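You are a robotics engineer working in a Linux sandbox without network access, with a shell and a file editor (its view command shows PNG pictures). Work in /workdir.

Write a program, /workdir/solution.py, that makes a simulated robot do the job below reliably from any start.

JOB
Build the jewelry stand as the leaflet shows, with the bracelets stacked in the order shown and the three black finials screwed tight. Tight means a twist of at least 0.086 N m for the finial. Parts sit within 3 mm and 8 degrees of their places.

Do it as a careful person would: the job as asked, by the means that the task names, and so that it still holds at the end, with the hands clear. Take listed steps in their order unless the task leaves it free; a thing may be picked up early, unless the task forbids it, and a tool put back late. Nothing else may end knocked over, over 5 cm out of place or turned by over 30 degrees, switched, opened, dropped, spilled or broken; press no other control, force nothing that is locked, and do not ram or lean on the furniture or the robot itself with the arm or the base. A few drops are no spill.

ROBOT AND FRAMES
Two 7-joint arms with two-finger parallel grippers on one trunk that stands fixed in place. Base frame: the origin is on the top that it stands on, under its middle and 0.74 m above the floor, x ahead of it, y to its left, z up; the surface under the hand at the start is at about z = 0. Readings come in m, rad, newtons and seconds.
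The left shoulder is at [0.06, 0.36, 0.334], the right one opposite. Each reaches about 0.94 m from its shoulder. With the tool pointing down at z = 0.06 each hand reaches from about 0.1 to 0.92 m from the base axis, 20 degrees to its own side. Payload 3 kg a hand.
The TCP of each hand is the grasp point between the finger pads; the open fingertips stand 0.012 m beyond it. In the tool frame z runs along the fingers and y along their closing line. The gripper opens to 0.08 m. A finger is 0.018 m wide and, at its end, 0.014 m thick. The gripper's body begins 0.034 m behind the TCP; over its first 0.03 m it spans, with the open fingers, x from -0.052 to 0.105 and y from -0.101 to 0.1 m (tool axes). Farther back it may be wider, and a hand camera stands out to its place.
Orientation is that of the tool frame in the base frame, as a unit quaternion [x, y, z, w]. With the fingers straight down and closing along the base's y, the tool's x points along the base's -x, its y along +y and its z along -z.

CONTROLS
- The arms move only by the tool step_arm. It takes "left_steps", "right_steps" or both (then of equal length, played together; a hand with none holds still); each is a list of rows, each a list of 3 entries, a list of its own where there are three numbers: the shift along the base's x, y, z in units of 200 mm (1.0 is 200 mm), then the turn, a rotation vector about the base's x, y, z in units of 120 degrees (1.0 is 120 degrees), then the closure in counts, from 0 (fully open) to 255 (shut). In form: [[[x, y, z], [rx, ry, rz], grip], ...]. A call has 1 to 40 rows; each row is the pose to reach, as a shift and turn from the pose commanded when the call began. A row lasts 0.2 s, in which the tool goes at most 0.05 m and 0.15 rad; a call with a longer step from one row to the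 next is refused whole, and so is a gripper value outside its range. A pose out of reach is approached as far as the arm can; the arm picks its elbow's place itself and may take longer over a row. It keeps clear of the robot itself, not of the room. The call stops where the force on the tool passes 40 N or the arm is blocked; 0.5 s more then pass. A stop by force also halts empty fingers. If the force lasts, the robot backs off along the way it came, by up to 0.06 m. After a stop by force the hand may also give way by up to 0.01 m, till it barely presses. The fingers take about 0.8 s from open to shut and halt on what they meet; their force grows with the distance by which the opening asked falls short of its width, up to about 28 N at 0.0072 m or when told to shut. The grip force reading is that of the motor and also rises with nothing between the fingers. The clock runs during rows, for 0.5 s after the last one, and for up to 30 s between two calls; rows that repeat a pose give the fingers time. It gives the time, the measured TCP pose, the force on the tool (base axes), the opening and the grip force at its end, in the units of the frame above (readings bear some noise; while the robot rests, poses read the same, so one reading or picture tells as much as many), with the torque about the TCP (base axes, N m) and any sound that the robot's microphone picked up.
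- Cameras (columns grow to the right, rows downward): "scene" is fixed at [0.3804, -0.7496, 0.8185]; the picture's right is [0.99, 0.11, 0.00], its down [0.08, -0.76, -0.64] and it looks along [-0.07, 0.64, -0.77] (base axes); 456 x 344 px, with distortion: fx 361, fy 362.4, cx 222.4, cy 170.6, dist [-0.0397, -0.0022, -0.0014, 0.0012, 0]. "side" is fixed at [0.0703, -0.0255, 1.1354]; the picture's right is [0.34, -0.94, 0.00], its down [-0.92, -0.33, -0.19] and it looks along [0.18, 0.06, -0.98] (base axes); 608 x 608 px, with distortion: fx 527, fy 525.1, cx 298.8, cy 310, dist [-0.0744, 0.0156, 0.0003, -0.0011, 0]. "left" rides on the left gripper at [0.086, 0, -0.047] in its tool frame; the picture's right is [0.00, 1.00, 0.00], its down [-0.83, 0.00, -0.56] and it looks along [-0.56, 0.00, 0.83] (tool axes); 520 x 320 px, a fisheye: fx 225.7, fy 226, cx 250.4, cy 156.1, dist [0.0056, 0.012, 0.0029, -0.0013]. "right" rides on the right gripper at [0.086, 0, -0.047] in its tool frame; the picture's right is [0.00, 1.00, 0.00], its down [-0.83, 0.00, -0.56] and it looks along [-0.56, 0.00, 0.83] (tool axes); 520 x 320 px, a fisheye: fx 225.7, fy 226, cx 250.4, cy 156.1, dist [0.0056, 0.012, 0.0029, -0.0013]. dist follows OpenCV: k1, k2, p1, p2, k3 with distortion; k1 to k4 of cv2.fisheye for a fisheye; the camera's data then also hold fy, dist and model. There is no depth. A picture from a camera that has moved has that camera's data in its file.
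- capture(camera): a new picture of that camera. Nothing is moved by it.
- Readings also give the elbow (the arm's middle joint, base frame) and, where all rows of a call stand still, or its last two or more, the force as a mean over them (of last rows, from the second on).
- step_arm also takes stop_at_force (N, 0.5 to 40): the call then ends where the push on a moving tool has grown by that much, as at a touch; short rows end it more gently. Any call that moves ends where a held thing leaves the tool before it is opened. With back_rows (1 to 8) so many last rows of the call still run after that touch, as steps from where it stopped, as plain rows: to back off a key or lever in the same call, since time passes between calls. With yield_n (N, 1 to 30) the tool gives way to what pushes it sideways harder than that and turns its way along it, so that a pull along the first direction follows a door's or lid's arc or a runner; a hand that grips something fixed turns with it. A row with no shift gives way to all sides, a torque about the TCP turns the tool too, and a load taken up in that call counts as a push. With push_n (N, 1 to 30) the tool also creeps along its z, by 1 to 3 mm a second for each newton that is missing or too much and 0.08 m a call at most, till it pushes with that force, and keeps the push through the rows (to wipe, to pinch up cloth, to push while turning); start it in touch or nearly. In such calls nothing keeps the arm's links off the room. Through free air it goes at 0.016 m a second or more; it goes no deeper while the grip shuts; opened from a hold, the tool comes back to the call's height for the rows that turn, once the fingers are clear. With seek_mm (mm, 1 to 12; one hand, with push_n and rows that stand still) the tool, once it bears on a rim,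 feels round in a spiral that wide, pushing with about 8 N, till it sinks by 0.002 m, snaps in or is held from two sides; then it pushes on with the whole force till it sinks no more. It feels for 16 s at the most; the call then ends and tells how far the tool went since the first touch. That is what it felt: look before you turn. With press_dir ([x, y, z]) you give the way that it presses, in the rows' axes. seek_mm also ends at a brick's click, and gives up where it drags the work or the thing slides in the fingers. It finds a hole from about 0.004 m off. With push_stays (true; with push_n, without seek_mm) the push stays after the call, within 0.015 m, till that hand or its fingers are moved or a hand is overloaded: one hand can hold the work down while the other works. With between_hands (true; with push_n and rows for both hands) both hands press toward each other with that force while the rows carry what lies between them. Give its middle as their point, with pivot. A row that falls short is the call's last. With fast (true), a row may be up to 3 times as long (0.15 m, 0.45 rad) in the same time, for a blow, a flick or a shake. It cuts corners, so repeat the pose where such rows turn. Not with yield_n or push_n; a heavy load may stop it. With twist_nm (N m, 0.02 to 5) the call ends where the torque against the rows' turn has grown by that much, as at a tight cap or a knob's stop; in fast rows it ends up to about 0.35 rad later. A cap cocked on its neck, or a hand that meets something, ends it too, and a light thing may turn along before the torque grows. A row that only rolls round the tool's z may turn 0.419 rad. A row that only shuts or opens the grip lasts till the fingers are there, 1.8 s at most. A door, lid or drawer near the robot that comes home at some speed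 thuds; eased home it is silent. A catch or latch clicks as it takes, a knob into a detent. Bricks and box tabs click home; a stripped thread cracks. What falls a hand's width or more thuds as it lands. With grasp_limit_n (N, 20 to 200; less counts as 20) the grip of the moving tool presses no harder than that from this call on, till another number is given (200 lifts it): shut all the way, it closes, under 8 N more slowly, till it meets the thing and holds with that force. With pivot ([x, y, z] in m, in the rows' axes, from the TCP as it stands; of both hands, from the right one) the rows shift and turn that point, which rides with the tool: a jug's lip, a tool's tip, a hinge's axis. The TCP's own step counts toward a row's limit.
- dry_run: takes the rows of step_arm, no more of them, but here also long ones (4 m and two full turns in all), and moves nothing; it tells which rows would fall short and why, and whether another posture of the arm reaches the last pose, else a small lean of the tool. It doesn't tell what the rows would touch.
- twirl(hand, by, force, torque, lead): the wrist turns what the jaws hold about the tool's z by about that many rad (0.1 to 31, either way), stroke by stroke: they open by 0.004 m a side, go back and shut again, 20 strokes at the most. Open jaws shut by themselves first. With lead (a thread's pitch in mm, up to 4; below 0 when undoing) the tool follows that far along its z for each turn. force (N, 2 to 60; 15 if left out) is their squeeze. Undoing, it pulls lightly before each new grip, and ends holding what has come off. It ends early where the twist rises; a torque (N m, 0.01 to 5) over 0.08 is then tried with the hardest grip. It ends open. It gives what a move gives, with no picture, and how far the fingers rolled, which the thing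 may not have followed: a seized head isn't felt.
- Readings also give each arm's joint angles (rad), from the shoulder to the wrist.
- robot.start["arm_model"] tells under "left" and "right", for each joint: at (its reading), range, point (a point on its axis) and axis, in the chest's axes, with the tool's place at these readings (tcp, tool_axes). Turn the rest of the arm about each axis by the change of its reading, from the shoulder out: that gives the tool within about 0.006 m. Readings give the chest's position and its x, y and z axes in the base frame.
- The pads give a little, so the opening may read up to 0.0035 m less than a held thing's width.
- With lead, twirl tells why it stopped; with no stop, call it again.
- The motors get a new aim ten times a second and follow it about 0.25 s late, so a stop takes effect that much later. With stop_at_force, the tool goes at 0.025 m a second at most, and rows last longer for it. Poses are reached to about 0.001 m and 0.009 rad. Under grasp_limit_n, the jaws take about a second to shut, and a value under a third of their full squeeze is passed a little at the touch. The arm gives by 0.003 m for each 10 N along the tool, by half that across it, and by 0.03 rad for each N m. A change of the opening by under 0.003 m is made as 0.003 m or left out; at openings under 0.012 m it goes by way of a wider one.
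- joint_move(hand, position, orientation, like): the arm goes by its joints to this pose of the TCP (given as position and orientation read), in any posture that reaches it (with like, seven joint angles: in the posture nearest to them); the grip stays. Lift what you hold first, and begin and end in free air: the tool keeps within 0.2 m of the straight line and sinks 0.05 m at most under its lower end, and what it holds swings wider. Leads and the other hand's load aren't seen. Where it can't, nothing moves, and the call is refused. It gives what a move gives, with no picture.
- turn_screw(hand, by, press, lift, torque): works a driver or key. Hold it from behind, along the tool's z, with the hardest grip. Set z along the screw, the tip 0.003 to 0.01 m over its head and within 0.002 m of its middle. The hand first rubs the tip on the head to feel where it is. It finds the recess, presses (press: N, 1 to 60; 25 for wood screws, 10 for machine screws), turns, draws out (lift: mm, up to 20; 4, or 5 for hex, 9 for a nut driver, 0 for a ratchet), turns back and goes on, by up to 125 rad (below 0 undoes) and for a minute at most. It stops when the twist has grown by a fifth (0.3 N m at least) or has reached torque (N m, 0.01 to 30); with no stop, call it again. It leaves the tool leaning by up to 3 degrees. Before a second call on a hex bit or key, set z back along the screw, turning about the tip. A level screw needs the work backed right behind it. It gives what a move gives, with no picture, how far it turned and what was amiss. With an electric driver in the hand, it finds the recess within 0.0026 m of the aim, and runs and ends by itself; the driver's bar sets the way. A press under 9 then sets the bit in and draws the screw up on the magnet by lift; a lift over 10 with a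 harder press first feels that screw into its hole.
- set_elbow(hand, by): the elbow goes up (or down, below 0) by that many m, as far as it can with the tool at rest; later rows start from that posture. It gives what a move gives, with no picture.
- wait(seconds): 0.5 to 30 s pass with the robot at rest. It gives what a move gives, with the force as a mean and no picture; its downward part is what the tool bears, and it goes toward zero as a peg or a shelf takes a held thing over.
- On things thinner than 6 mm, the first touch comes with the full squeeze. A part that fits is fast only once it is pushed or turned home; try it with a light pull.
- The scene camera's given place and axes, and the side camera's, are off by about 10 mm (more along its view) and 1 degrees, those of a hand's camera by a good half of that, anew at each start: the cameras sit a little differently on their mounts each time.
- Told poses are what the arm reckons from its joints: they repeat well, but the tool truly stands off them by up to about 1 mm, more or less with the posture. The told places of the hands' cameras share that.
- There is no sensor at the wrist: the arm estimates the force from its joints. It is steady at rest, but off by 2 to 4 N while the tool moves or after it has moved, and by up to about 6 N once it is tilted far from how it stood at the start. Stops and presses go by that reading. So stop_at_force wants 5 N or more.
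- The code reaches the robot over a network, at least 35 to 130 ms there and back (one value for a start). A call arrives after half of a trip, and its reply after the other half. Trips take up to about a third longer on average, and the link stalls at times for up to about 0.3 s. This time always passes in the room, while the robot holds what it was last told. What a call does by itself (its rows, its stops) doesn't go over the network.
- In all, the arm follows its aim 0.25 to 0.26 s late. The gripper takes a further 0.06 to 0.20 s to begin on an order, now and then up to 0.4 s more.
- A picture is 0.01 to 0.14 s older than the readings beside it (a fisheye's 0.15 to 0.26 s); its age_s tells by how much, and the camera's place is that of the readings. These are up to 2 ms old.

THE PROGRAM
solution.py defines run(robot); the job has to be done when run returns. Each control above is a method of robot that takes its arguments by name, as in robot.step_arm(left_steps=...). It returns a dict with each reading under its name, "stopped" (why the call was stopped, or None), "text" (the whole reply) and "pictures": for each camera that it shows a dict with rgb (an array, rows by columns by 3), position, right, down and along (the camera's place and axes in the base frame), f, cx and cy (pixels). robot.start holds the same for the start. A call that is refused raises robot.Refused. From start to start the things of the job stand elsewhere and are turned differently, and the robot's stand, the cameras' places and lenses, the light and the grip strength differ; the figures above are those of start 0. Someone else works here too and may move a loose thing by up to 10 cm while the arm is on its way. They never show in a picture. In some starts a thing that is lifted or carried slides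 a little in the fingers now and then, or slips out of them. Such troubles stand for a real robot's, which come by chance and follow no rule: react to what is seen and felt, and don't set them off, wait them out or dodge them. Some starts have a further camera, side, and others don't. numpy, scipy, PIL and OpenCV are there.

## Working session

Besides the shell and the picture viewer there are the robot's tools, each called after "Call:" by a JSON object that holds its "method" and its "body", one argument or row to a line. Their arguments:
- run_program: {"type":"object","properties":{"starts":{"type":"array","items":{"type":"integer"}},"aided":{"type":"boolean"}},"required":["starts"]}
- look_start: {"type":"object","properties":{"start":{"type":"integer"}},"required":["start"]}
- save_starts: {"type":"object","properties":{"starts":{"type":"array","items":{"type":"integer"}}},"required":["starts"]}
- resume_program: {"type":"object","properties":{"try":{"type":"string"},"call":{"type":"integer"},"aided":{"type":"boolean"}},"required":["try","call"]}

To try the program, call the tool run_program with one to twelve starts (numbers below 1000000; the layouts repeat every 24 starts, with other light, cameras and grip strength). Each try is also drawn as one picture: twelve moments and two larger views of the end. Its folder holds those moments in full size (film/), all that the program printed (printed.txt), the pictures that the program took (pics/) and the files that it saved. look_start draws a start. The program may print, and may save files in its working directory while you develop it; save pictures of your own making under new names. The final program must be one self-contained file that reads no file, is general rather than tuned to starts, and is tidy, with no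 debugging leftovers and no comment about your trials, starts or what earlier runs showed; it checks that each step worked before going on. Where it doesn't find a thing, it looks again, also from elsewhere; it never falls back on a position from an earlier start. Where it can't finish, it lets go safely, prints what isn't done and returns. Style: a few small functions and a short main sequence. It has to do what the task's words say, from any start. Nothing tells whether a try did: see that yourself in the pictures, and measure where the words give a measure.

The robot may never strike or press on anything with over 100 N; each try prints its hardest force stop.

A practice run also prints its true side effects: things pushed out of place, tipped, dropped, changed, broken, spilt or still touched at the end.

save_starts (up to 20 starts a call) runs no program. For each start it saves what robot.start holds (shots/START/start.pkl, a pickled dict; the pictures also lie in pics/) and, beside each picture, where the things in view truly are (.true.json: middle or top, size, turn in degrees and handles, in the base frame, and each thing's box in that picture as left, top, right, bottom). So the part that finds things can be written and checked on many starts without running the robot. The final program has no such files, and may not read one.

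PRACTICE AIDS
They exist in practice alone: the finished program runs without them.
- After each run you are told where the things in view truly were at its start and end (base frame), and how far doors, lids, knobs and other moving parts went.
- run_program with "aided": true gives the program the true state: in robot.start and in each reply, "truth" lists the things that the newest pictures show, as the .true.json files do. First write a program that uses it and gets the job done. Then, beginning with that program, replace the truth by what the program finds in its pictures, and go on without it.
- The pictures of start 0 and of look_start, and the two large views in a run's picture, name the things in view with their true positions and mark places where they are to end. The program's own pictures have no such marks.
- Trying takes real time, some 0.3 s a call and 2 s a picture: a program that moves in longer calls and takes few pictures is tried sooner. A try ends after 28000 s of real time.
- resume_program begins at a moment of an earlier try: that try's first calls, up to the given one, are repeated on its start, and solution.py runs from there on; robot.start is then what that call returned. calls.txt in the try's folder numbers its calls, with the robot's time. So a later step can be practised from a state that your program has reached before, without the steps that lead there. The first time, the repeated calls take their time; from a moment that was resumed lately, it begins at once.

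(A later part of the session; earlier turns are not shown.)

View /workdir/v/a.png

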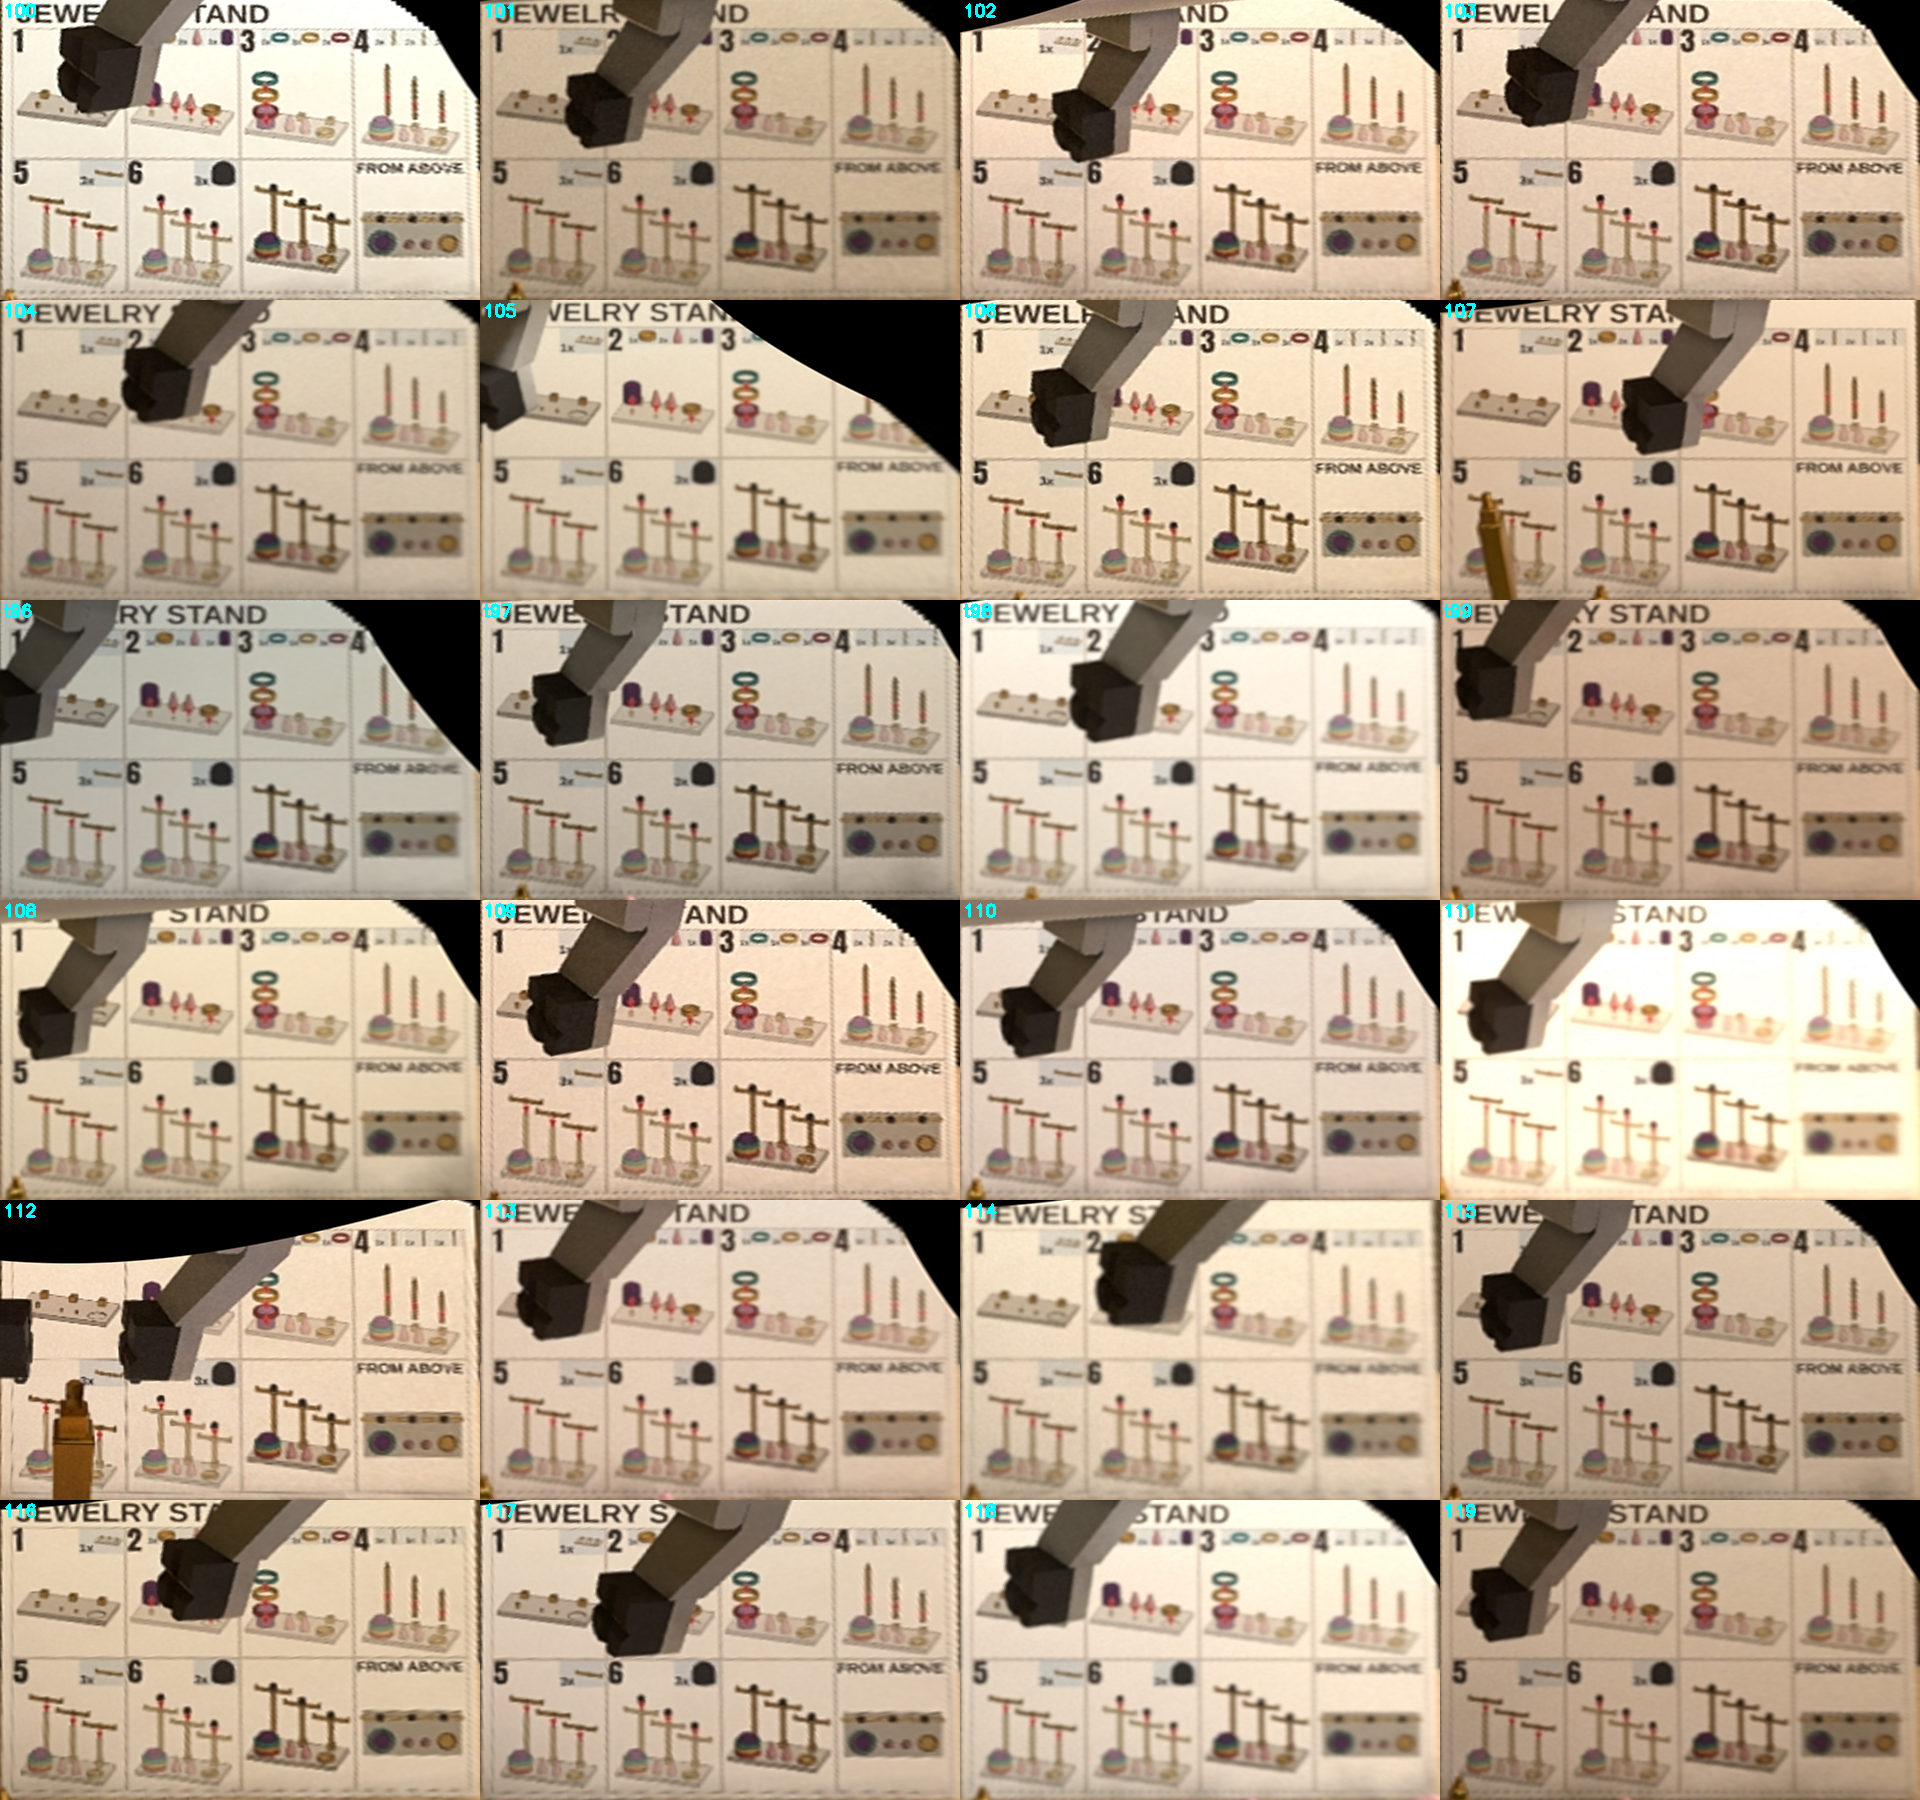

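Call:
{"method": "run_program", "body": {
  "starts": [120,121,122,123,124,125,126,127,128,129,130,131]
}}

```text
start 120: the program ran to its end; ended at 1859 s after 1060 calls; force stops 0; side effects: none; picture: runs/049_start120/film.png
truly, at the start (base frame, m): marble base middle [0.346, -0.05, 0.026], turned -90.0 degrees; bracelet column middle [0.404, -0.26, 0.042], turned -34.0 degrees; resin bracelet middle [0.218, -0.394, 0.014], turned 129.0 degrees; resin bracelet middle [0.198, -0.276, 0.012], turned 176.0 degrees; resin bracelet middle [0.479, -0.406, 0.014], turned -68.0 degrees; ring cone middle [0.399, 0.16, 0.035], turned -177.0 degrees; ring cone middle [0.447, -0.054, 0.035], turned 84.0 degrees; earring cup middle [0.464, -0.125, 0.015], turned -90.0 degrees; tall brass post middle [0.441, 0.205, 0.111], turned -90.0 degrees; necklace bar middle [0.306, 0.36, 0.01], turned 42.0 degrees; medium brass post middle [0.441, 0.26, 0.091], turned -90.0 degrees; necklace bar middle [0.384, 0.299, 0.015], turned -84.0 degrees; short brass post middle [0.441, 0.15, 0.071], turned -90.0 degrees; necklace bar middle [0.197, -0.013, 0.013], turned 62.0 degrees; finial middle [0.213, 0.393, 0.012], turned 94.0 degrees; finial middle [0.209, 0.218, 0.016], turned -105.0 degrees
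truly, at the end (base frame, m): marble base middle [0.346, -0.05, 0.026], turned -90.0 degrees; bracelet column middle [0.321, 0.038, 0.06], turned -95.0 degrees; resin bracelet middle [0.32, 0.038, 0.032], turned -81.0 degrees; resin bracelet middle [0.32, 0.037, 0.048], turned -64.0 degrees; resin bracelet middle [0.321, 0.039, 0.064], turned -48.0 degrees; ring cone middle [0.314, -0.086, 0.053], turned -63.0 degrees; ring cone middle [0.314, -0.038, 0.053], turned 142.0 degrees; earring cup middle [0.318, -0.147, 0.027], turned -30.0 degrees; tall brass post middle [0.394, 0.04, 0.129], turned -90.0 degrees; necklace bar middle [0.394, 0.04, 0.223], turned 90.0 degrees; medium brass post middle [0.394, -0.05, 0.109], turned -179.0 degrees; necklace bar middle [0.394, -0.14, 0.143], turned 88.0 degrees; short brass post middle [0.394, -0.14, 0.089], turned -87.0 degrees; necklace bar middle [0.395, -0.05, 0.183], turned 90.0 degrees; finial middle [0.394, 0.04, 0.235], turned -2.0 degrees; finial middle [0.394, -0.05, 0.195], turned -76.0 degrees

start 121: the program ran to its end; ended at 1955 s after 1178 calls; force stops 0; side effects: none; picture: runs/049_start121/film.png
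truly, at the start (base frame, m): marble base middle [0.346, -0.05, 0.026], turned -90.0 degrees; bracelet column middle [0.46, -0.202, 0.042], turned 9.0 degrees; resin bracelet middle [0.211, -0.428, 0.012], turned -135.0 degrees; resin bracelet middle [0.237, -0.282, 0.014], turned -153.0 degrees; resin bracelet middle [0.357, -0.411, 0.014], turned -35.0 degrees; ring cone middle [0.479, 0.069, 0.035], turned -19.0 degrees; ring cone middle [0.374, -0.254, 0.035], turned 9.0 degrees; earring cup middle [0.464, -0.125, 0.015], turned -90.0 degrees; tall brass post middle [0.441, 0.205, 0.111], turned -90.0 degrees; necklace bar middle [0.466, 0.353, 0.015], turned -100.0 degrees; medium brass post middle [0.441, 0.26, 0.091], turned -90.0 degrees; necklace bar middle [0.187, 0.341, 0.009], turned 81.0 degrees; short brass post middle [0.441, 0.15, 0.071], turned -90.0 degrees; necklace bar middle [0.198, 0.007, 0.012], turned -108.0 degrees; finial middle [0.257, 0.198, 0.018], turned 93.0 degrees; finial middle [0.332, 0.395, 0.012], turned 177.0 degrees
truly, at the end (base frame, m): marble base middle [0.346, -0.05, 0.026], turned -90.0 degrees; bracelet column middle [0.32, 0.038, 0.06], turned 93.0 degrees; resin bracelet middle [0.321, 0.039, 0.032], turned -108.0 degrees; resin bracelet middle [0.321, 0.038, 0.048], turned -77.0 degrees; resin bracelet middle [0.322, 0.037, 0.064], turned 56.0 degrees; ring cone middle [0.314, -0.086, 0.053], turned 49.0 degrees; ring cone middle [0.315, -0.038, 0.053], turned 56.0 degrees; earring cup middle [0.319, -0.148, 0.027], turned -33.0 degrees; tall brass post middle [0.394, 0.04, 0.129], turned 93.0 degrees; necklace bar middle [0.394, -0.14, 0.143], turned -92.0 degrees; medium brass post middle [0.394, -0.05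, 0.109], turned -178.0 degrees; necklace bar middle [0.394, 0.04, 0.223], turned 89.0 degrees; short brass post middle [0.394, -0.14, 0.089], turned 2.0 degrees; necklace bar middle [0.394, -0.05, 0.183], turned -90.0 degrees; finial middle [0.394, -0.14, 0.155], turned 84.0 degrees; finial middle [0.394, -0.05, 0.195], turned 123.0 degrees
Trying again: the finial slipped out of the fingers.

start 122: the program ran to its end; ended at 1857 s after 1057 calls; force stops 0; side effects: none; picture: runs/049_start122/film.png
truly, at the start (base frame, m): marble base middle [0.346, -0.05, 0.026], turned -90.0 degrees; bracelet column middle [0.456, -0.27, 0.042], turned -21.0 degrees; resin bracelet middle [0.275, -0.397, 0.014], turned -32.0 degrees; resin bracelet middle [0.286, -0.265, 0.014], turned -90.0 degrees; resin bracelet middle [0.457, -0.392, 0.014], turned -136.0 degrees; ring cone middle [0.401, 0.15, 0.035], turned -129.0 degrees; ring cone middle [0.485, 0.088, 0.035], turned 102.0 degrees; earring cup middle [0.464, -0.125, 0.015], turned -90.0 degrees; tall brass post middle [0.441, 0.205, 0.111], turned -90.0 degrees; necklace bar middle [0.469, 0.31, 0.015], turned 167.0 degrees; medium brass post middle [0.441, 0.26, 0.091], turned -90.0 degrees; necklace bar middle [0.239, 0.368, 0.01], turned 45.0 degrees; short brass post middle [0.441, 0.15, 0.071], turned -90.0 degrees; necklace bar middle [0.356, 0.19, 0.023], turned -90.0 degrees; finial middle [0.21, 0.149, 0.016], turned -3.0 degrees; finial middle [0.249, 0.099, 0.018], turned 96.0 degrees
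truly, at the end (base frame, m): marble base middle [0.346, -0.05, 0.026], turned -90.0 degrees; bracelet column middle [0.319, 0.038, 0.06], turned -18.0 degrees; resin bracelet middle [0.32, 0.039, 0.032], turned 29.0 degrees; resin bracelet middle [0.321, 0.037, 0.048], turned 10.0 degrees; resin bracelet middle [0.321, 0.039, 0.064], turned -108.0 degrees; ring cone middle [0.314, -0.086, 0.053], turned -35.0 degrees; ring cone middle [0.314, -0.038, 0.053], turned 163.0 degrees; earring cup middle [0.318, -0.148, 0.027], turned -64.0 degrees; tall brass post middle [0.394, 0.04, 0.129], turned -93.0 degrees; necklace bar middle [0.394, -0.05, 0.183], turned 90.0 degrees; medium brass post middle [0.394, -0.05, 0.109], turned -177.0 degrees; necklace bar middle [0.394, 0.04, 0.223], turned -88.0 degrees; short brass post middle [0.394, -0.14, 0.089], turned -88.0 degrees; necklace bar middle [0.394, -0.14, 0.143], turned -90.0 degrees; finial middle [0.394, -0.05, 0.195], turned -45.0 degrees; finial middle [0.394, 0.04, 0.235], turned 65.0 degrees

start 123: the program ran to its end; ended at 1630 s after 899 calls; force stops 0; side effects: none; picture: runs/049_start123/film.png
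truly, at the start (base frame, m): marble base middle [0.3, 0.041, 0.026], turned -76.0 degrees; bracelet column middle [0.394, -0.161, 0.042], turned 121.0 degrees; resin bracelet middle [0.182, -0.235, 0.011], turned -59.0 degrees; resin bracelet middle [0.286, -0.165, 0.014], turned -90.0 degrees; resin bracelet middle [0.337, -0.376, 0.012], turned -96.0 degrees; ring cone middle [0.473, 0.143, 0.035], turned -136.0 degrees; ring cone middle [0.46, 0.064, 0.035], turned -112.0 degrees; earring cup middle [0.464, -0.025, 0.015], turned -90.0 degrees; tall brass post middle [0.441, 0.305, 0.111], turned -90.0 degrees; necklace bar middle [0.328, 0.486, 0.013], turned -64.0 degrees; medium brass post middle [0.441, 0.36, 0.091], turned -90.0 degrees; necklace bar middle [0.339, 0.294, 0.023], turned 134.0 degrees; short brass post middle [0.441, 0.25, 0.071], turned -90.0 degrees; necklace bar middle [0.199, 0.263, 0.009], turned -86.0 degrees; finial middle [0.409, 0.437, 0.018], turned 40.0 degrees; finial middle [0.461, 0.442, 0.018], turned -85.0 degrees
truly, at the end (base frame, m): marble base middle [0.3, 0.041, 0.026], turned -76.0 degrees; bracelet column middle [0.253, 0.12, 0.06], turned 7.0 degrees; resin bracelet middle [0.253, 0.121, 0.032], turned -102.0 degrees; resin bracelet middle [0.254, 0.12, 0.048], turned -94.0 degrees; resin bracelet middle [0.254, 0.121, 0.064], turned -35.0 degrees; ring cone middle [0.278, -0.001, 0.053], turned 180.0 degrees; ring cone middle [0.266, 0.045, 0.053], turned 157.0 degrees; earring cup middle [0.296, -0.06, 0.027], turned -14.0 degrees; tall brass post middle [0.325, 0.14, 0.128], turned -165.0 degrees; necklace bar middle [0.347, 0.052, 0.183], turned -76.0 degrees; medium brass post middle [0.346, 0.053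, 0.108], turned 16.0 degrees; necklace bar middle [0.368, -0.035, 0.143], turned 104.0 degrees; short brass post middle [0.368, -0.035, 0.088], turned -166.0 degrees; necklace bar middle [0.325, 0.14, 0.223], turned 104.0 degrees; finial middle [0.346, 0.053, 0.195], turned -135.0 degrees; finial middle [0.368, -0.035, 0.155], turned -151.0 degrees

start 124: the program ran to its end; ended at 1977 s after 1130 calls; force stops 0; side effects: none; picture: runs/049_start124/film.png
truly, at the start (base frame, m): marble base middle [0.346, 0.05, 0.026], turned -90.0 degrees; bracelet column middle [0.423, -0.175, 0.042], turned -4.0 degrees; resin bracelet middle [0.202, -0.307, 0.012], turned -153.0 degrees; resin bracelet middle [0.233, -0.191, 0.014], turned 156.0 degrees; resin bracelet middle [0.408, -0.314, 0.014], turned 140.0 degrees; ring cone middle [0.479, 0.26, 0.035], turned -148.0 degrees; ring cone middle [0.466, 0.195, 0.035], turned 0.0 degrees; earring cup middle [0.464, -0.025, 0.015], turned -90.0 degrees; tall brass post middle [0.441, 0.305, 0.111], turned -90.0 degrees; necklace bar middle [0.316, 0.48, 0.012], turned 145.0 degrees; medium brass post middle [0.441, 0.36, 0.091], turned -90.0 degrees; necklace bar middle [0.48, 0.357, 0.015], turned 101.0 degrees; short brass post middle [0.441, 0.25, 0.071], turned -90.0 degrees; necklace bar middle [0.328, 0.354, 0.02], turned -59.0 degrees; finial middle [0.405, 0.343, 0.018], turned 148.0 degrees; finial middle [0.249, 0.305, 0.018], turned -166.0 degrees
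truly, at the end (base frame, m): marble base middle [0.346, 0.05, 0.026], turned -90.0 degrees; bracelet column middle [0.32, 0.139, 0.06], turned 11.0 degrees; resin bracelet middle [0.321, 0.138, 0.032], turned 11.0 degrees; resin bracelet middle [0.32, 0.138, 0.048], turned -174.0 degrees; resin bracelet middle [0.321, 0.139, 0.064], turned -160.0 degrees; ring cone middle [0.314, 0.014, 0.053], turned 167.0 degrees; ring cone middle [0.314, 0.062, 0.053], turned 83.0 degrees; earring cup middle [0.319, -0.048, 0.027], turned -27.0 degrees; tall brass post middle [0.394, 0.14, 0.129], turned -89.0 degrees; necklace bar middle [0.393, -0.04, 0.143], turned -90.0 degrees; medium brass post middle [0.394, 0.05, 0.109], turned 178.0 degrees; necklace bar middle [0.394, 0.05, 0.183], turned -90.0 degrees; short brass post middle [0.394, -0.04, 0.089], turned 179.0 degrees; necklace bar middle [0.394, 0.14, 0.223], turned 90.0 degrees; finial middle [0.394, -0.04, 0.155], turned -131.0 degrees; finial middle [0.394, 0.14, 0.235], turned -178.0 degrees
Trying again: the column has moved.
Trying again: the bar slipped out of the fingers.

start 125: the program ran to its end; ended at 2307 s after 1214 calls; force stops 0; side effects: none; picture: runs/049_start125/film.png
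truly, at the start (base frame, m): marble base middle [0.346, -0.05, 0.026], turned -90.0 degrees; bracelet column middle [0.467, -0.212, 0.042], turned 108.0 degrees; resin bracelet middle [0.225, -0.391, 0.014], turned -36.0 degrees; resin bracelet middle [0.224, -0.259, 0.014], turned -53.0 degrees; resin bracelet middle [0.354, -0.347, 0.014], turned -90.0 degrees; ring cone middle [0.454, -0.04, 0.035], turned -145.0 degrees; ring cone middle [0.308, -0.224, 0.035], turned 98.0 degrees; earring cup middle [0.464, -0.125, 0.015], turned -90.0 degrees; tall brass post middle [0.441, 0.205, 0.111], turned -90.0 degrees; necklace bar middle [0.226, 0.231, 0.019], turned -160.0 degrees; medium brass post middle [0.441, 0.26, 0.091], turned -90.0 degrees; necklace bar middle [0.196, 0.114, 0.012], turned -73.0 degrees; short brass post middle [0.441, 0.15, 0.071], turned -90.0 degrees; necklace bar middle [0.245, 0.322, 0.015], turned -125.0 degrees; finial middle [0.328, 0.363, 0.012], turned -161.0 degrees; finial middle [0.401, 0.207, 0.018], turned 66.0 degrees
truly, at the end (base frame, m): marble base middle [0.346, -0.05, 0.026], turned -90.0 degrees; bracelet column middle [0.32, 0.038, 0.06], turned -167.0 degrees; resin bracelet middle [0.321, 0.038, 0.032], turned -99.0 degrees; resin bracelet middle [0.321, 0.037, 0.048], turned 8.0 degrees; resin bracelet middle [0.321, 0.037, 0.064], turned -47.0 degrees; ring cone middle [0.315, -0.038, 0.053], turned -80.0 degrees; ring cone middle [0.314, -0.086, 0.053], turned -93.0 degrees; earring cup middle [0.319, -0.148, 0.027], turned -76.0 degrees; tall brass post middle [0.394, 0.04, 0.129], turned 92.0 degrees; necklace bar middle [0.394, -0.051, 0.183], turned -90.0 degrees; medium brass post middle [0.394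, -0.05, 0.109], turned -177.0 degrees; necklace bar middle [0.394, -0.14, 0.143], turned -90.0 degrees; short brass post middle [0.394, -0.141, 0.089], turned 1.0 degrees; necklace bar middle [0.394, 0.04, 0.223], turned 88.0 degrees; finial middle [0.394, -0.141, 0.155], turned 99.0 degrees; finial middle [0.394, -0.05, 0.195], turned -44.0 degrees
Trying again: the short post slipped out of the fingers.
Trying again: the short post has been put down again and again.
Trying again: the right arm has no clear way.

start 126: the program ran to its end; ended at 2037 s after 1130 calls; force stops 0; side effects: none; picture: runs/049_start126/film.png
truly, at the start (base frame, m): marble base middle [0.252, 0.108, 0.026], turned 90.0 degrees; bracelet column middle [0.407, -0.121, 0.042], turned 178.0 degrees; resin bracelet middle [0.236, -0.23, 0.014], turned -90.0 degrees; resin bracelet middle [0.11, -0.215, 0.008], turned -92.0 degrees; resin bracelet middle [0.332, -0.221, 0.014], turned -173.0 degrees; ring cone middle [0.43, 0.252, 0.035], turned 11.0 degrees; ring cone middle [0.302, -0.11, 0.035], turned 166.0 degrees; earring cup middle [0.389, -0.001, 0.015], turned -123.0 degrees; tall brass post middle [0.391, 0.355, 0.111], turned -90.0 degrees; necklace bar middle [0.301, 0.551, 0.009], turned -178.0 degrees; medium brass post middle [0.391, 0.41, 0.091], turned -90.0 degrees; necklace bar middle [0.297, 0.362, 0.021], turned 31.0 degrees; short brass post middle [0.391, 0.3, 0.071], turned -90.0 degrees; necklace bar middle [0.461, 0.463, 0.009], turned -98.0 degrees; finial middle [0.193, 0.55, 0.012], turned 11.0 degrees; finial middle [0.379, 0.472, 0.018], turned -80.0 degrees
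truly, at the end (base frame, m): marble base middle [0.252, 0.108, 0.026], turned 90.0 degrees; bracelet column middle [0.278, 0.02, 0.06], turned 58.0 degrees; resin bracelet middle [0.277, 0.019, 0.032], turned 41.0 degrees; resin bracelet middle [0.278, 0.02, 0.048], turned -128.0 degrees; resin bracelet middle [0.278, 0.021, 0.064], turned -141.0 degrees; ring cone middle [0.285, 0.144, 0.053], turned 159.0 degrees; ring cone middle [0.284, 0.096, 0.053], turned 10.0 degrees; earring cup middle [0.281, 0.207, 0.027], turned -78.0 degrees; tall brass post middle [0.203, 0.018, 0.129], turned 2.0 degrees; necklace bar middle [0.205, 0.198, 0.143], turned 88.0 degrees; medium brass post middle [0.204, 0.108, 0.109], turned 177.0 degrees; necklace bar middle [0.203, 0.018, 0.223], turned 89.0 degrees; short brass post middle [0.205, 0.198, 0.089], turned -178.0 degrees; necklace bar middle [0.204, 0.108, 0.183], turned 92.0 degrees; finial middle [0.204, 0.108, 0.195], turned -33.0 degrees; finial middle [0.205, 0.198, 0.155], turned 68.0 degrees
Trying again: the bar slipped out of the fingers.
Trying again: the bar has moved.

start 127: the program ran to its end; ended at 1918 s after 1122 calls; force stops 1, the hardest at 40 N; side effects: none; picture: runs/049_start127/film.png
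truly, at the start (base frame, m): marble base middle [0.346, 0.0, 0.026], turned -90.0 degrees; bracelet column middle [0.386, -0.198, 0.042], turned 130.0 degrees; resin bracelet middle [0.242, -0.347, 0.014], turned 60.0 degrees; resin bracelet middle [0.127, -0.211, 0.008], turned 59.0 degrees; resin bracelet middle [0.43, -0.361, 0.014], turned -128.0 degrees; ring cone middle [0.402, 0.187, 0.035], turned 14.0 degrees; ring cone middle [0.451, 0.031, 0.035], turned -55.0 degrees; earring cup middle [0.308, -0.198, 0.015], turned 0.0 degrees; tall brass post middle [0.441, 0.255, 0.111], turned -90.0 degrees; necklace bar middle [0.483, 0.384, 0.015], turned -35.0 degrees; medium brass post middle [0.441, 0.31, 0.091], turned -90.0 degrees; necklace bar middle [0.228, -0.011, 0.015], turned -102.0 degrees; short brass post middle [0.441, 0.2, 0.071], turned -90.0 degrees; necklace bar middle [0.328, 0.421, 0.009], turned 173.0 degrees; finial middle [0.489, 0.239, 0.018], turned 67.0 degrees; finial middle [0.385, 0.354, 0.018], turned -159.0 degrees
truly, at the end (base frame, m): marble base middle [0.343, 0.0, 0.026], turned -91.0 degrees; bracelet column middle [0.318, 0.088, 0.06], turned 7.0 degrees; resin bracelet middle [0.319, 0.088, 0.032], turned 164.0 degrees; resin bracelet middle [0.319, 0.088, 0.048], turned 136.0 degrees; resin bracelet middle [0.32, 0.089, 0.064], turned 113.0 degrees; ring cone middle [0.311, -0.036, 0.053], turned 81.0 degrees; ring cone middle [0.312, 0.012, 0.053], turned -116.0 degrees; earring cup middle [0.315, -0.098, 0.027], turned -92.0 degrees; tall brass post middle [0.393, 0.089, 0.129], turned -91.0 degrees; necklace bar middle [0.39, -0.091, 0.143], turned -92.0 degrees; medium brass post middle [0.391, -0.001, 0.109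], turned -178.0 degrees; necklace bar middle [0.391, -0.001, 0.183], turned -92.0 degrees; short brass post middle [0.39, -0.091, 0.089], turned -178.0 degrees; necklace bar middle [0.392, 0.089, 0.223], turned -91.0 degrees; finial middle [0.391, -0.001, 0.195], turned -37.0 degrees; finial middle [0.39, -0.091, 0.155], turned 112.0 degrees
Trying again: the right arm cannot get there.
Trying again: the cone does not sit in its place.

start 128: the program ran to its end; ended at 1829 s after 993 calls; force stops 0; side effects: none; picture: runs/049_start128/film.png
truly, at the start (base frame, m): marble base middle [0.268, 0.204, 0.026], turned -102.0 degrees; bracelet column middle [0.402, -0.01, 0.042], turned 86.0 degrees; resin bracelet middle [0.081, -0.159, 0.008], turned 117.0 degrees; resin bracelet middle [0.205, -0.012, 0.014], turned -171.0 degrees; resin bracelet middle [0.283, -0.119, 0.014], turned -21.0 degrees; ring cone middle [0.416, 0.354, 0.035], turned 109.0 degrees; ring cone middle [0.396, 0.246, 0.035], turned -72.0 degrees; earring cup middle [0.416, 0.172, 0.015], turned 169.0 degrees; tall brass post middle [0.391, 0.455, 0.111], turned -90.0 degrees; necklace bar middle [0.445, 0.573, 0.015], turned -92.0 degrees; medium brass post middle [0.391, 0.51, 0.091], turned -90.0 degrees; necklace bar middle [0.267, 0.571, 0.015], turned 174.0 degrees; short brass post middle [0.391, 0.4, 0.071], turned -90.0 degrees; necklace bar middle [0.155, 0.49, 0.014], turned 25.0 degrees; finial middle [0.26, 0.642, 0.012], turned -116.0 degrees; finial middle [0.44, 0.487, 0.018], turned -3.0 degrees
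truly, at the end (base frame, m): marble base middle [0.268, 0.204, 0.026], turned -102.0 degrees; bracelet column middle [0.261, 0.295, 0.06], turned 179.0 degrees; resin bracelet middle [0.26, 0.296, 0.032], turned -77.0 degrees; resin bracelet middle [0.261, 0.296, 0.048], turned 87.0 degrees; resin bracelet middle [0.262, 0.294, 0.064], turned 84.0 degrees; ring cone middle [0.229, 0.176, 0.053], turned 179.0 degrees; ring cone middle [0.239, 0.223, 0.053], turned -102.0 degrees; earring cup middle [0.221, 0.114, 0.027], turned 174.0 degrees; tall brass post middle [0.334, 0.282, 0.129], turned -102.0 degrees; necklace bar middle [0.296, 0.106, 0.143], turned -104.0 degrees; medium brass post middle [0.315, 0.194, 0.109], turned 171.0 degrees; necklace bar middle [0.315, 0.194, 0.183], turned 77.0 degrees; short brass post middle [0.296, 0.106, 0.089], turned -10.0 degrees; necklace bar middle [0.334, 0.282, 0.223], turned -102.0 degrees; finial middle [0.296, 0.106, 0.155], turned -150.0 degrees; finial middle [0.315, 0.194, 0.195], turned -109.0 degrees
Trying again: the cup slipped out of the fingers.
Trying again: the teal bracelet has moved.

start 129: the program ran to its end; ended at 1783 s after 955 calls; force stops 0; side effects: none; picture: runs/049_start129/film.png
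truly, at the start (base frame, m): marble base middle [0.346, -0.05, 0.026], turned -90.0 degrees; bracelet column middle [0.466, -0.196, 0.042], turned -87.0 degrees; resin bracelet middle [0.198, -0.402, 0.012], turned 161.0 degrees; resin bracelet middle [0.264, -0.269, 0.014], turned 33.0 degrees; resin bracelet middle [0.401, -0.343, 0.014], turned -54.0 degrees; ring cone middle [0.452, 0.051, 0.035], turned 140.0 degrees; ring cone middle [0.399, 0.144, 0.035], turned 165.0 degrees; earring cup middle [0.46, -0.08, 0.015], turned -2.0 degrees; tall brass post middle [0.441, 0.205, 0.111], turned -90.0 degrees; necklace bar middle [0.222, 0.163, 0.015], turned -46.0 degrees; medium brass post middle [0.441, 0.26, 0.091], turned -90.0 degrees; necklace bar middle [0.48, 0.327, 0.015], turned 39.0 degrees; short brass post middle [0.441, 0.15, 0.071], turned -90.0 degrees; necklace bar middle [0.226, 0.045, 0.015], turned 79.0 degrees; finial middle [0.226, 0.388, 0.012], turned -73.0 degrees; finial middle [0.295, 0.247, 0.018], turned 78.0 degrees
truly, at the end (base frame, m): marble base middle [0.346, -0.05, 0.026], turned -90.0 degrees; bracelet column middle [0.32, 0.038, 0.06], turned -53.0 degrees; resin bracelet middle [0.32, 0.039, 0.032], turned 40.0 degrees; resin bracelet middle [0.321, 0.038, 0.048], turned 68.0 degrees; resin bracelet middle [0.321, 0.038, 0.064], turned -25.0 degrees; ring cone middle [0.315, -0.038, 0.053], turned -57.0 degrees; ring cone middle [0.315, -0.085, 0.053], turned -90.0 degrees; earring cup middle [0.319, -0.148, 0.027], turned 72.0 degrees; tall brass post middle [0.395, 0.04, 0.129], turned 93.0 degrees; necklace bar middle [0.394, -0.05, 0.183], turned -90.0 degrees; medium brass post middle [0.394, -0.05, 0.109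], turned 180.0 degrees; necklace bar middle [0.394, -0.14, 0.143], turned -90.0 degrees; short brass post middle [0.394, -0.14, 0.089], turned -90.0 degrees; necklace bar middle [0.394, 0.04, 0.223], turned -90.0 degrees; finial middle [0.394, -0.05, 0.195], turned -156.0 degrees; finial middle [0.395, 0.04, 0.235], turned -83.0 degrees

start 130: the program ran to its end; ended at 1799 s after 1022 calls; force stops 0; side effects: none; picture: runs/049_start130/film.png
truly, at the start (base frame, m): marble base middle [0.243, -0.031, 0.026], turned 0.0 degrees; bracelet column middle [0.414, -0.319, 0.042], turned -96.0 degrees; resin bracelet middle [0.229, -0.454, 0.014], turned -90.0 degrees; resin bracelet middle [0.23, -0.339, 0.014], turned -90.0 degrees; resin bracelet middle [0.368, -0.511, 0.014], turned -136.0 degrees; ring cone middle [0.432, -0.05, 0.035], turned -176.0 degrees; ring cone middle [0.393, -0.133, 0.035], turned 78.0 degrees; earring cup middle [0.377, -0.233, 0.015], turned 18.0 degrees; tall brass post middle [0.386, 0.131, 0.111], turned -90.0 degrees; necklace bar middle [0.304, 0.274, 0.015], turned 87.0 degrees; medium brass post middle [0.386, 0.186, 0.091], turned -90.0 degrees; necklace bar middle [0.234, 0.32, 0.012], turned 67.0 degrees; short brass post middle [0.386, 0.076, 0.071], turned -90.0 degrees; necklace bar middle [0.347, 0.138, 0.015], turned -84.0 degrees; finial middle [0.372, 0.255, 0.018], turned 169.0 degrees; finial middle [0.188, 0.099, 0.018], turned 150.0 degrees
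truly, at the end (base frame, m): marble base middle [0.243, -0.031, 0.026], turned 0.0 degrees; bracelet column middle [0.155, -0.057, 0.06], turned 9.0 degrees; resin bracelet middle [0.156, -0.057, 0.032], turned -91.0 degrees; resin bracelet middle [0.155, -0.057, 0.048], turned -87.0 degrees; resin bracelet middle [0.155, -0.056, 0.064], turned -117.0 degrees; ring cone middle [0.279, -0.063, 0.053], turned -135.0 degrees; ring cone middle [0.231, -0.062, 0.053], turned 37.0 degrees; earring cup middle [0.341, -0.057, 0.027], turned -25.0 degrees; tall brass post middle [0.152, 0.017, 0.129], turned -178.0 degrees; necklace bar middle [0.332, 0.018, 0.143], turned 178.0 degrees; medium brass post middle [0.242, 0.017, 0.109], turned -87.0 degrees; necklace bar middle [0.242, 0.018, 0.183], turned -1.0 degrees; short brass post middle [0.332, 0.018, 0.089], turned 93.0 degrees; necklace bar middle [0.152, 0.017, 0.223], turned -180.0 degrees; finial middle [0.242, 0.017, 0.195], turned 85.0 degrees; finial middle [0.152, 0.017, 0.235], turned -101.0 degrees
Trying again: the finial has moved.

start 131: the program ran to its end; ended at 1677 s after 940 calls; force stops 0; side effects: none; picture: runs/049_start131/film.png
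truly, at the start (base frame, m): marble base middle [0.346, -0.1, 0.026], turned -90.0 degrees; bracelet column middle [0.441, -0.288, 0.042], turned 105.0 degrees; resin bracelet middle [0.286, -0.43, 0.014], turned -90.0 degrees; resin bracelet middle [0.257, -0.322, 0.014], turned 44.0 degrees; resin bracelet middle [0.46, -0.401, 0.014], turned 151.0 degrees; ring cone middle [0.467, 0.039, 0.035], turned -55.0 degrees; ring cone middle [0.462, -0.215, 0.035], turned 113.0 degrees; earring cup middle [0.467, -0.142, 0.015], turned -93.0 degrees; tall brass post middle [0.441, 0.155, 0.111], turned -90.0 degrees; necklace bar middle [0.237, 0.03, 0.015], turned 105.0 degrees; medium brass post middle [0.441, 0.21, 0.091], turned -90.0 degrees; necklace bar middle [0.334, 0.153, 0.023], turned -90.0 degrees; short brass post middle [0.441, 0.1, 0.071], turned -90.0 degrees; necklace bar middle [0.226, 0.208, 0.017], turned -40.0 degrees; finial middle [0.364, 0.256, 0.018], turned 115.0 degrees; finial middle [0.38, 0.132, 0.018], turned 151.0 degrees
truly, at the end (base frame, m): marble base middle [0.346, -0.1, 0.026], turned -90.0 degrees; bracelet column middle [0.321, -0.012, 0.06], turned 65.0 degrees; resin bracelet middle [0.32, -0.012, 0.032], turned -103.0 degrees; resin bracelet middle [0.321, -0.012, 0.048], turned 77.0 degrees; resin bracelet middle [0.322, -0.012, 0.064], turned 44.0 degrees; ring cone middle [0.314, -0.136, 0.053], turned 40.0 degrees; ring cone middle [0.314, -0.088, 0.053], turned 114.0 degrees; earring cup middle [0.319, -0.198, 0.027], turned -30.0 degrees; tall brass post middle [0.395, -0.01, 0.129], turned -178.0 degrees; necklace bar middle [0.394, -0.19, 0.143], turned 88.0 degrees; medium brass post middle [0.394, -0.1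, 0.109], turned -87.0 degrees; necklace bar middle [0.395, -0.1, 0.183], turned -91.0 degrees; short brass post middle [0.394, -0.19, 0.089], turned -88.0 degrees; necklace bar middle [0.395, -0.01, 0.223], turned -90.0 degrees; finial middle [0.394, -0.19, 0.155], turned 26.0 degrees; finial middle [0.394, -0.1, 0.195], turned 138.0 degrees
```

```bash
cd /workdir; grep -c "Not done" runs/049*/printed.txt; cat runs/049_start127/printed.txt; grep -n -i "passed\|stop" runs/049_start127/calls.txt | head; head -5 runs/049_start127/calls.txt | cut -c1-300; ls runs/049_start127/film
```

```text
runs/049_start120/printed.txt:0
runs/049_start121/printed.txt:0
runs/049_start122/printed.txt:0
runs/049_start123/printed.txt:0
runs/049_start124/printed.txt:0
runs/049_start125/printed.txt:0
runs/049_start126/printed.txt:0
runs/049_start127/printed.txt:0
runs/049_start128/printed.txt:0
runs/049_start129/printed.txt:0
runs/049_start130/printed.txt:0
runs/049_start131/printed.txt:0
Trying again: the right arm cannot get there.
Trying again: the cone does not sit in its place.
1 1.0 s step_arm
2 2.5 s step_arm
3 3.3 s step_arm
4 5.0 s step_arm
5 6.1 s wait
00_0s.png
01_45s.png
02_125s.png
03_203s.png
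04_313s.png
05_481s.png
06_661s.png
07_859s.png
08_1065s.png
09_1312s.png
10_1627s.png
11_1918s.png
```

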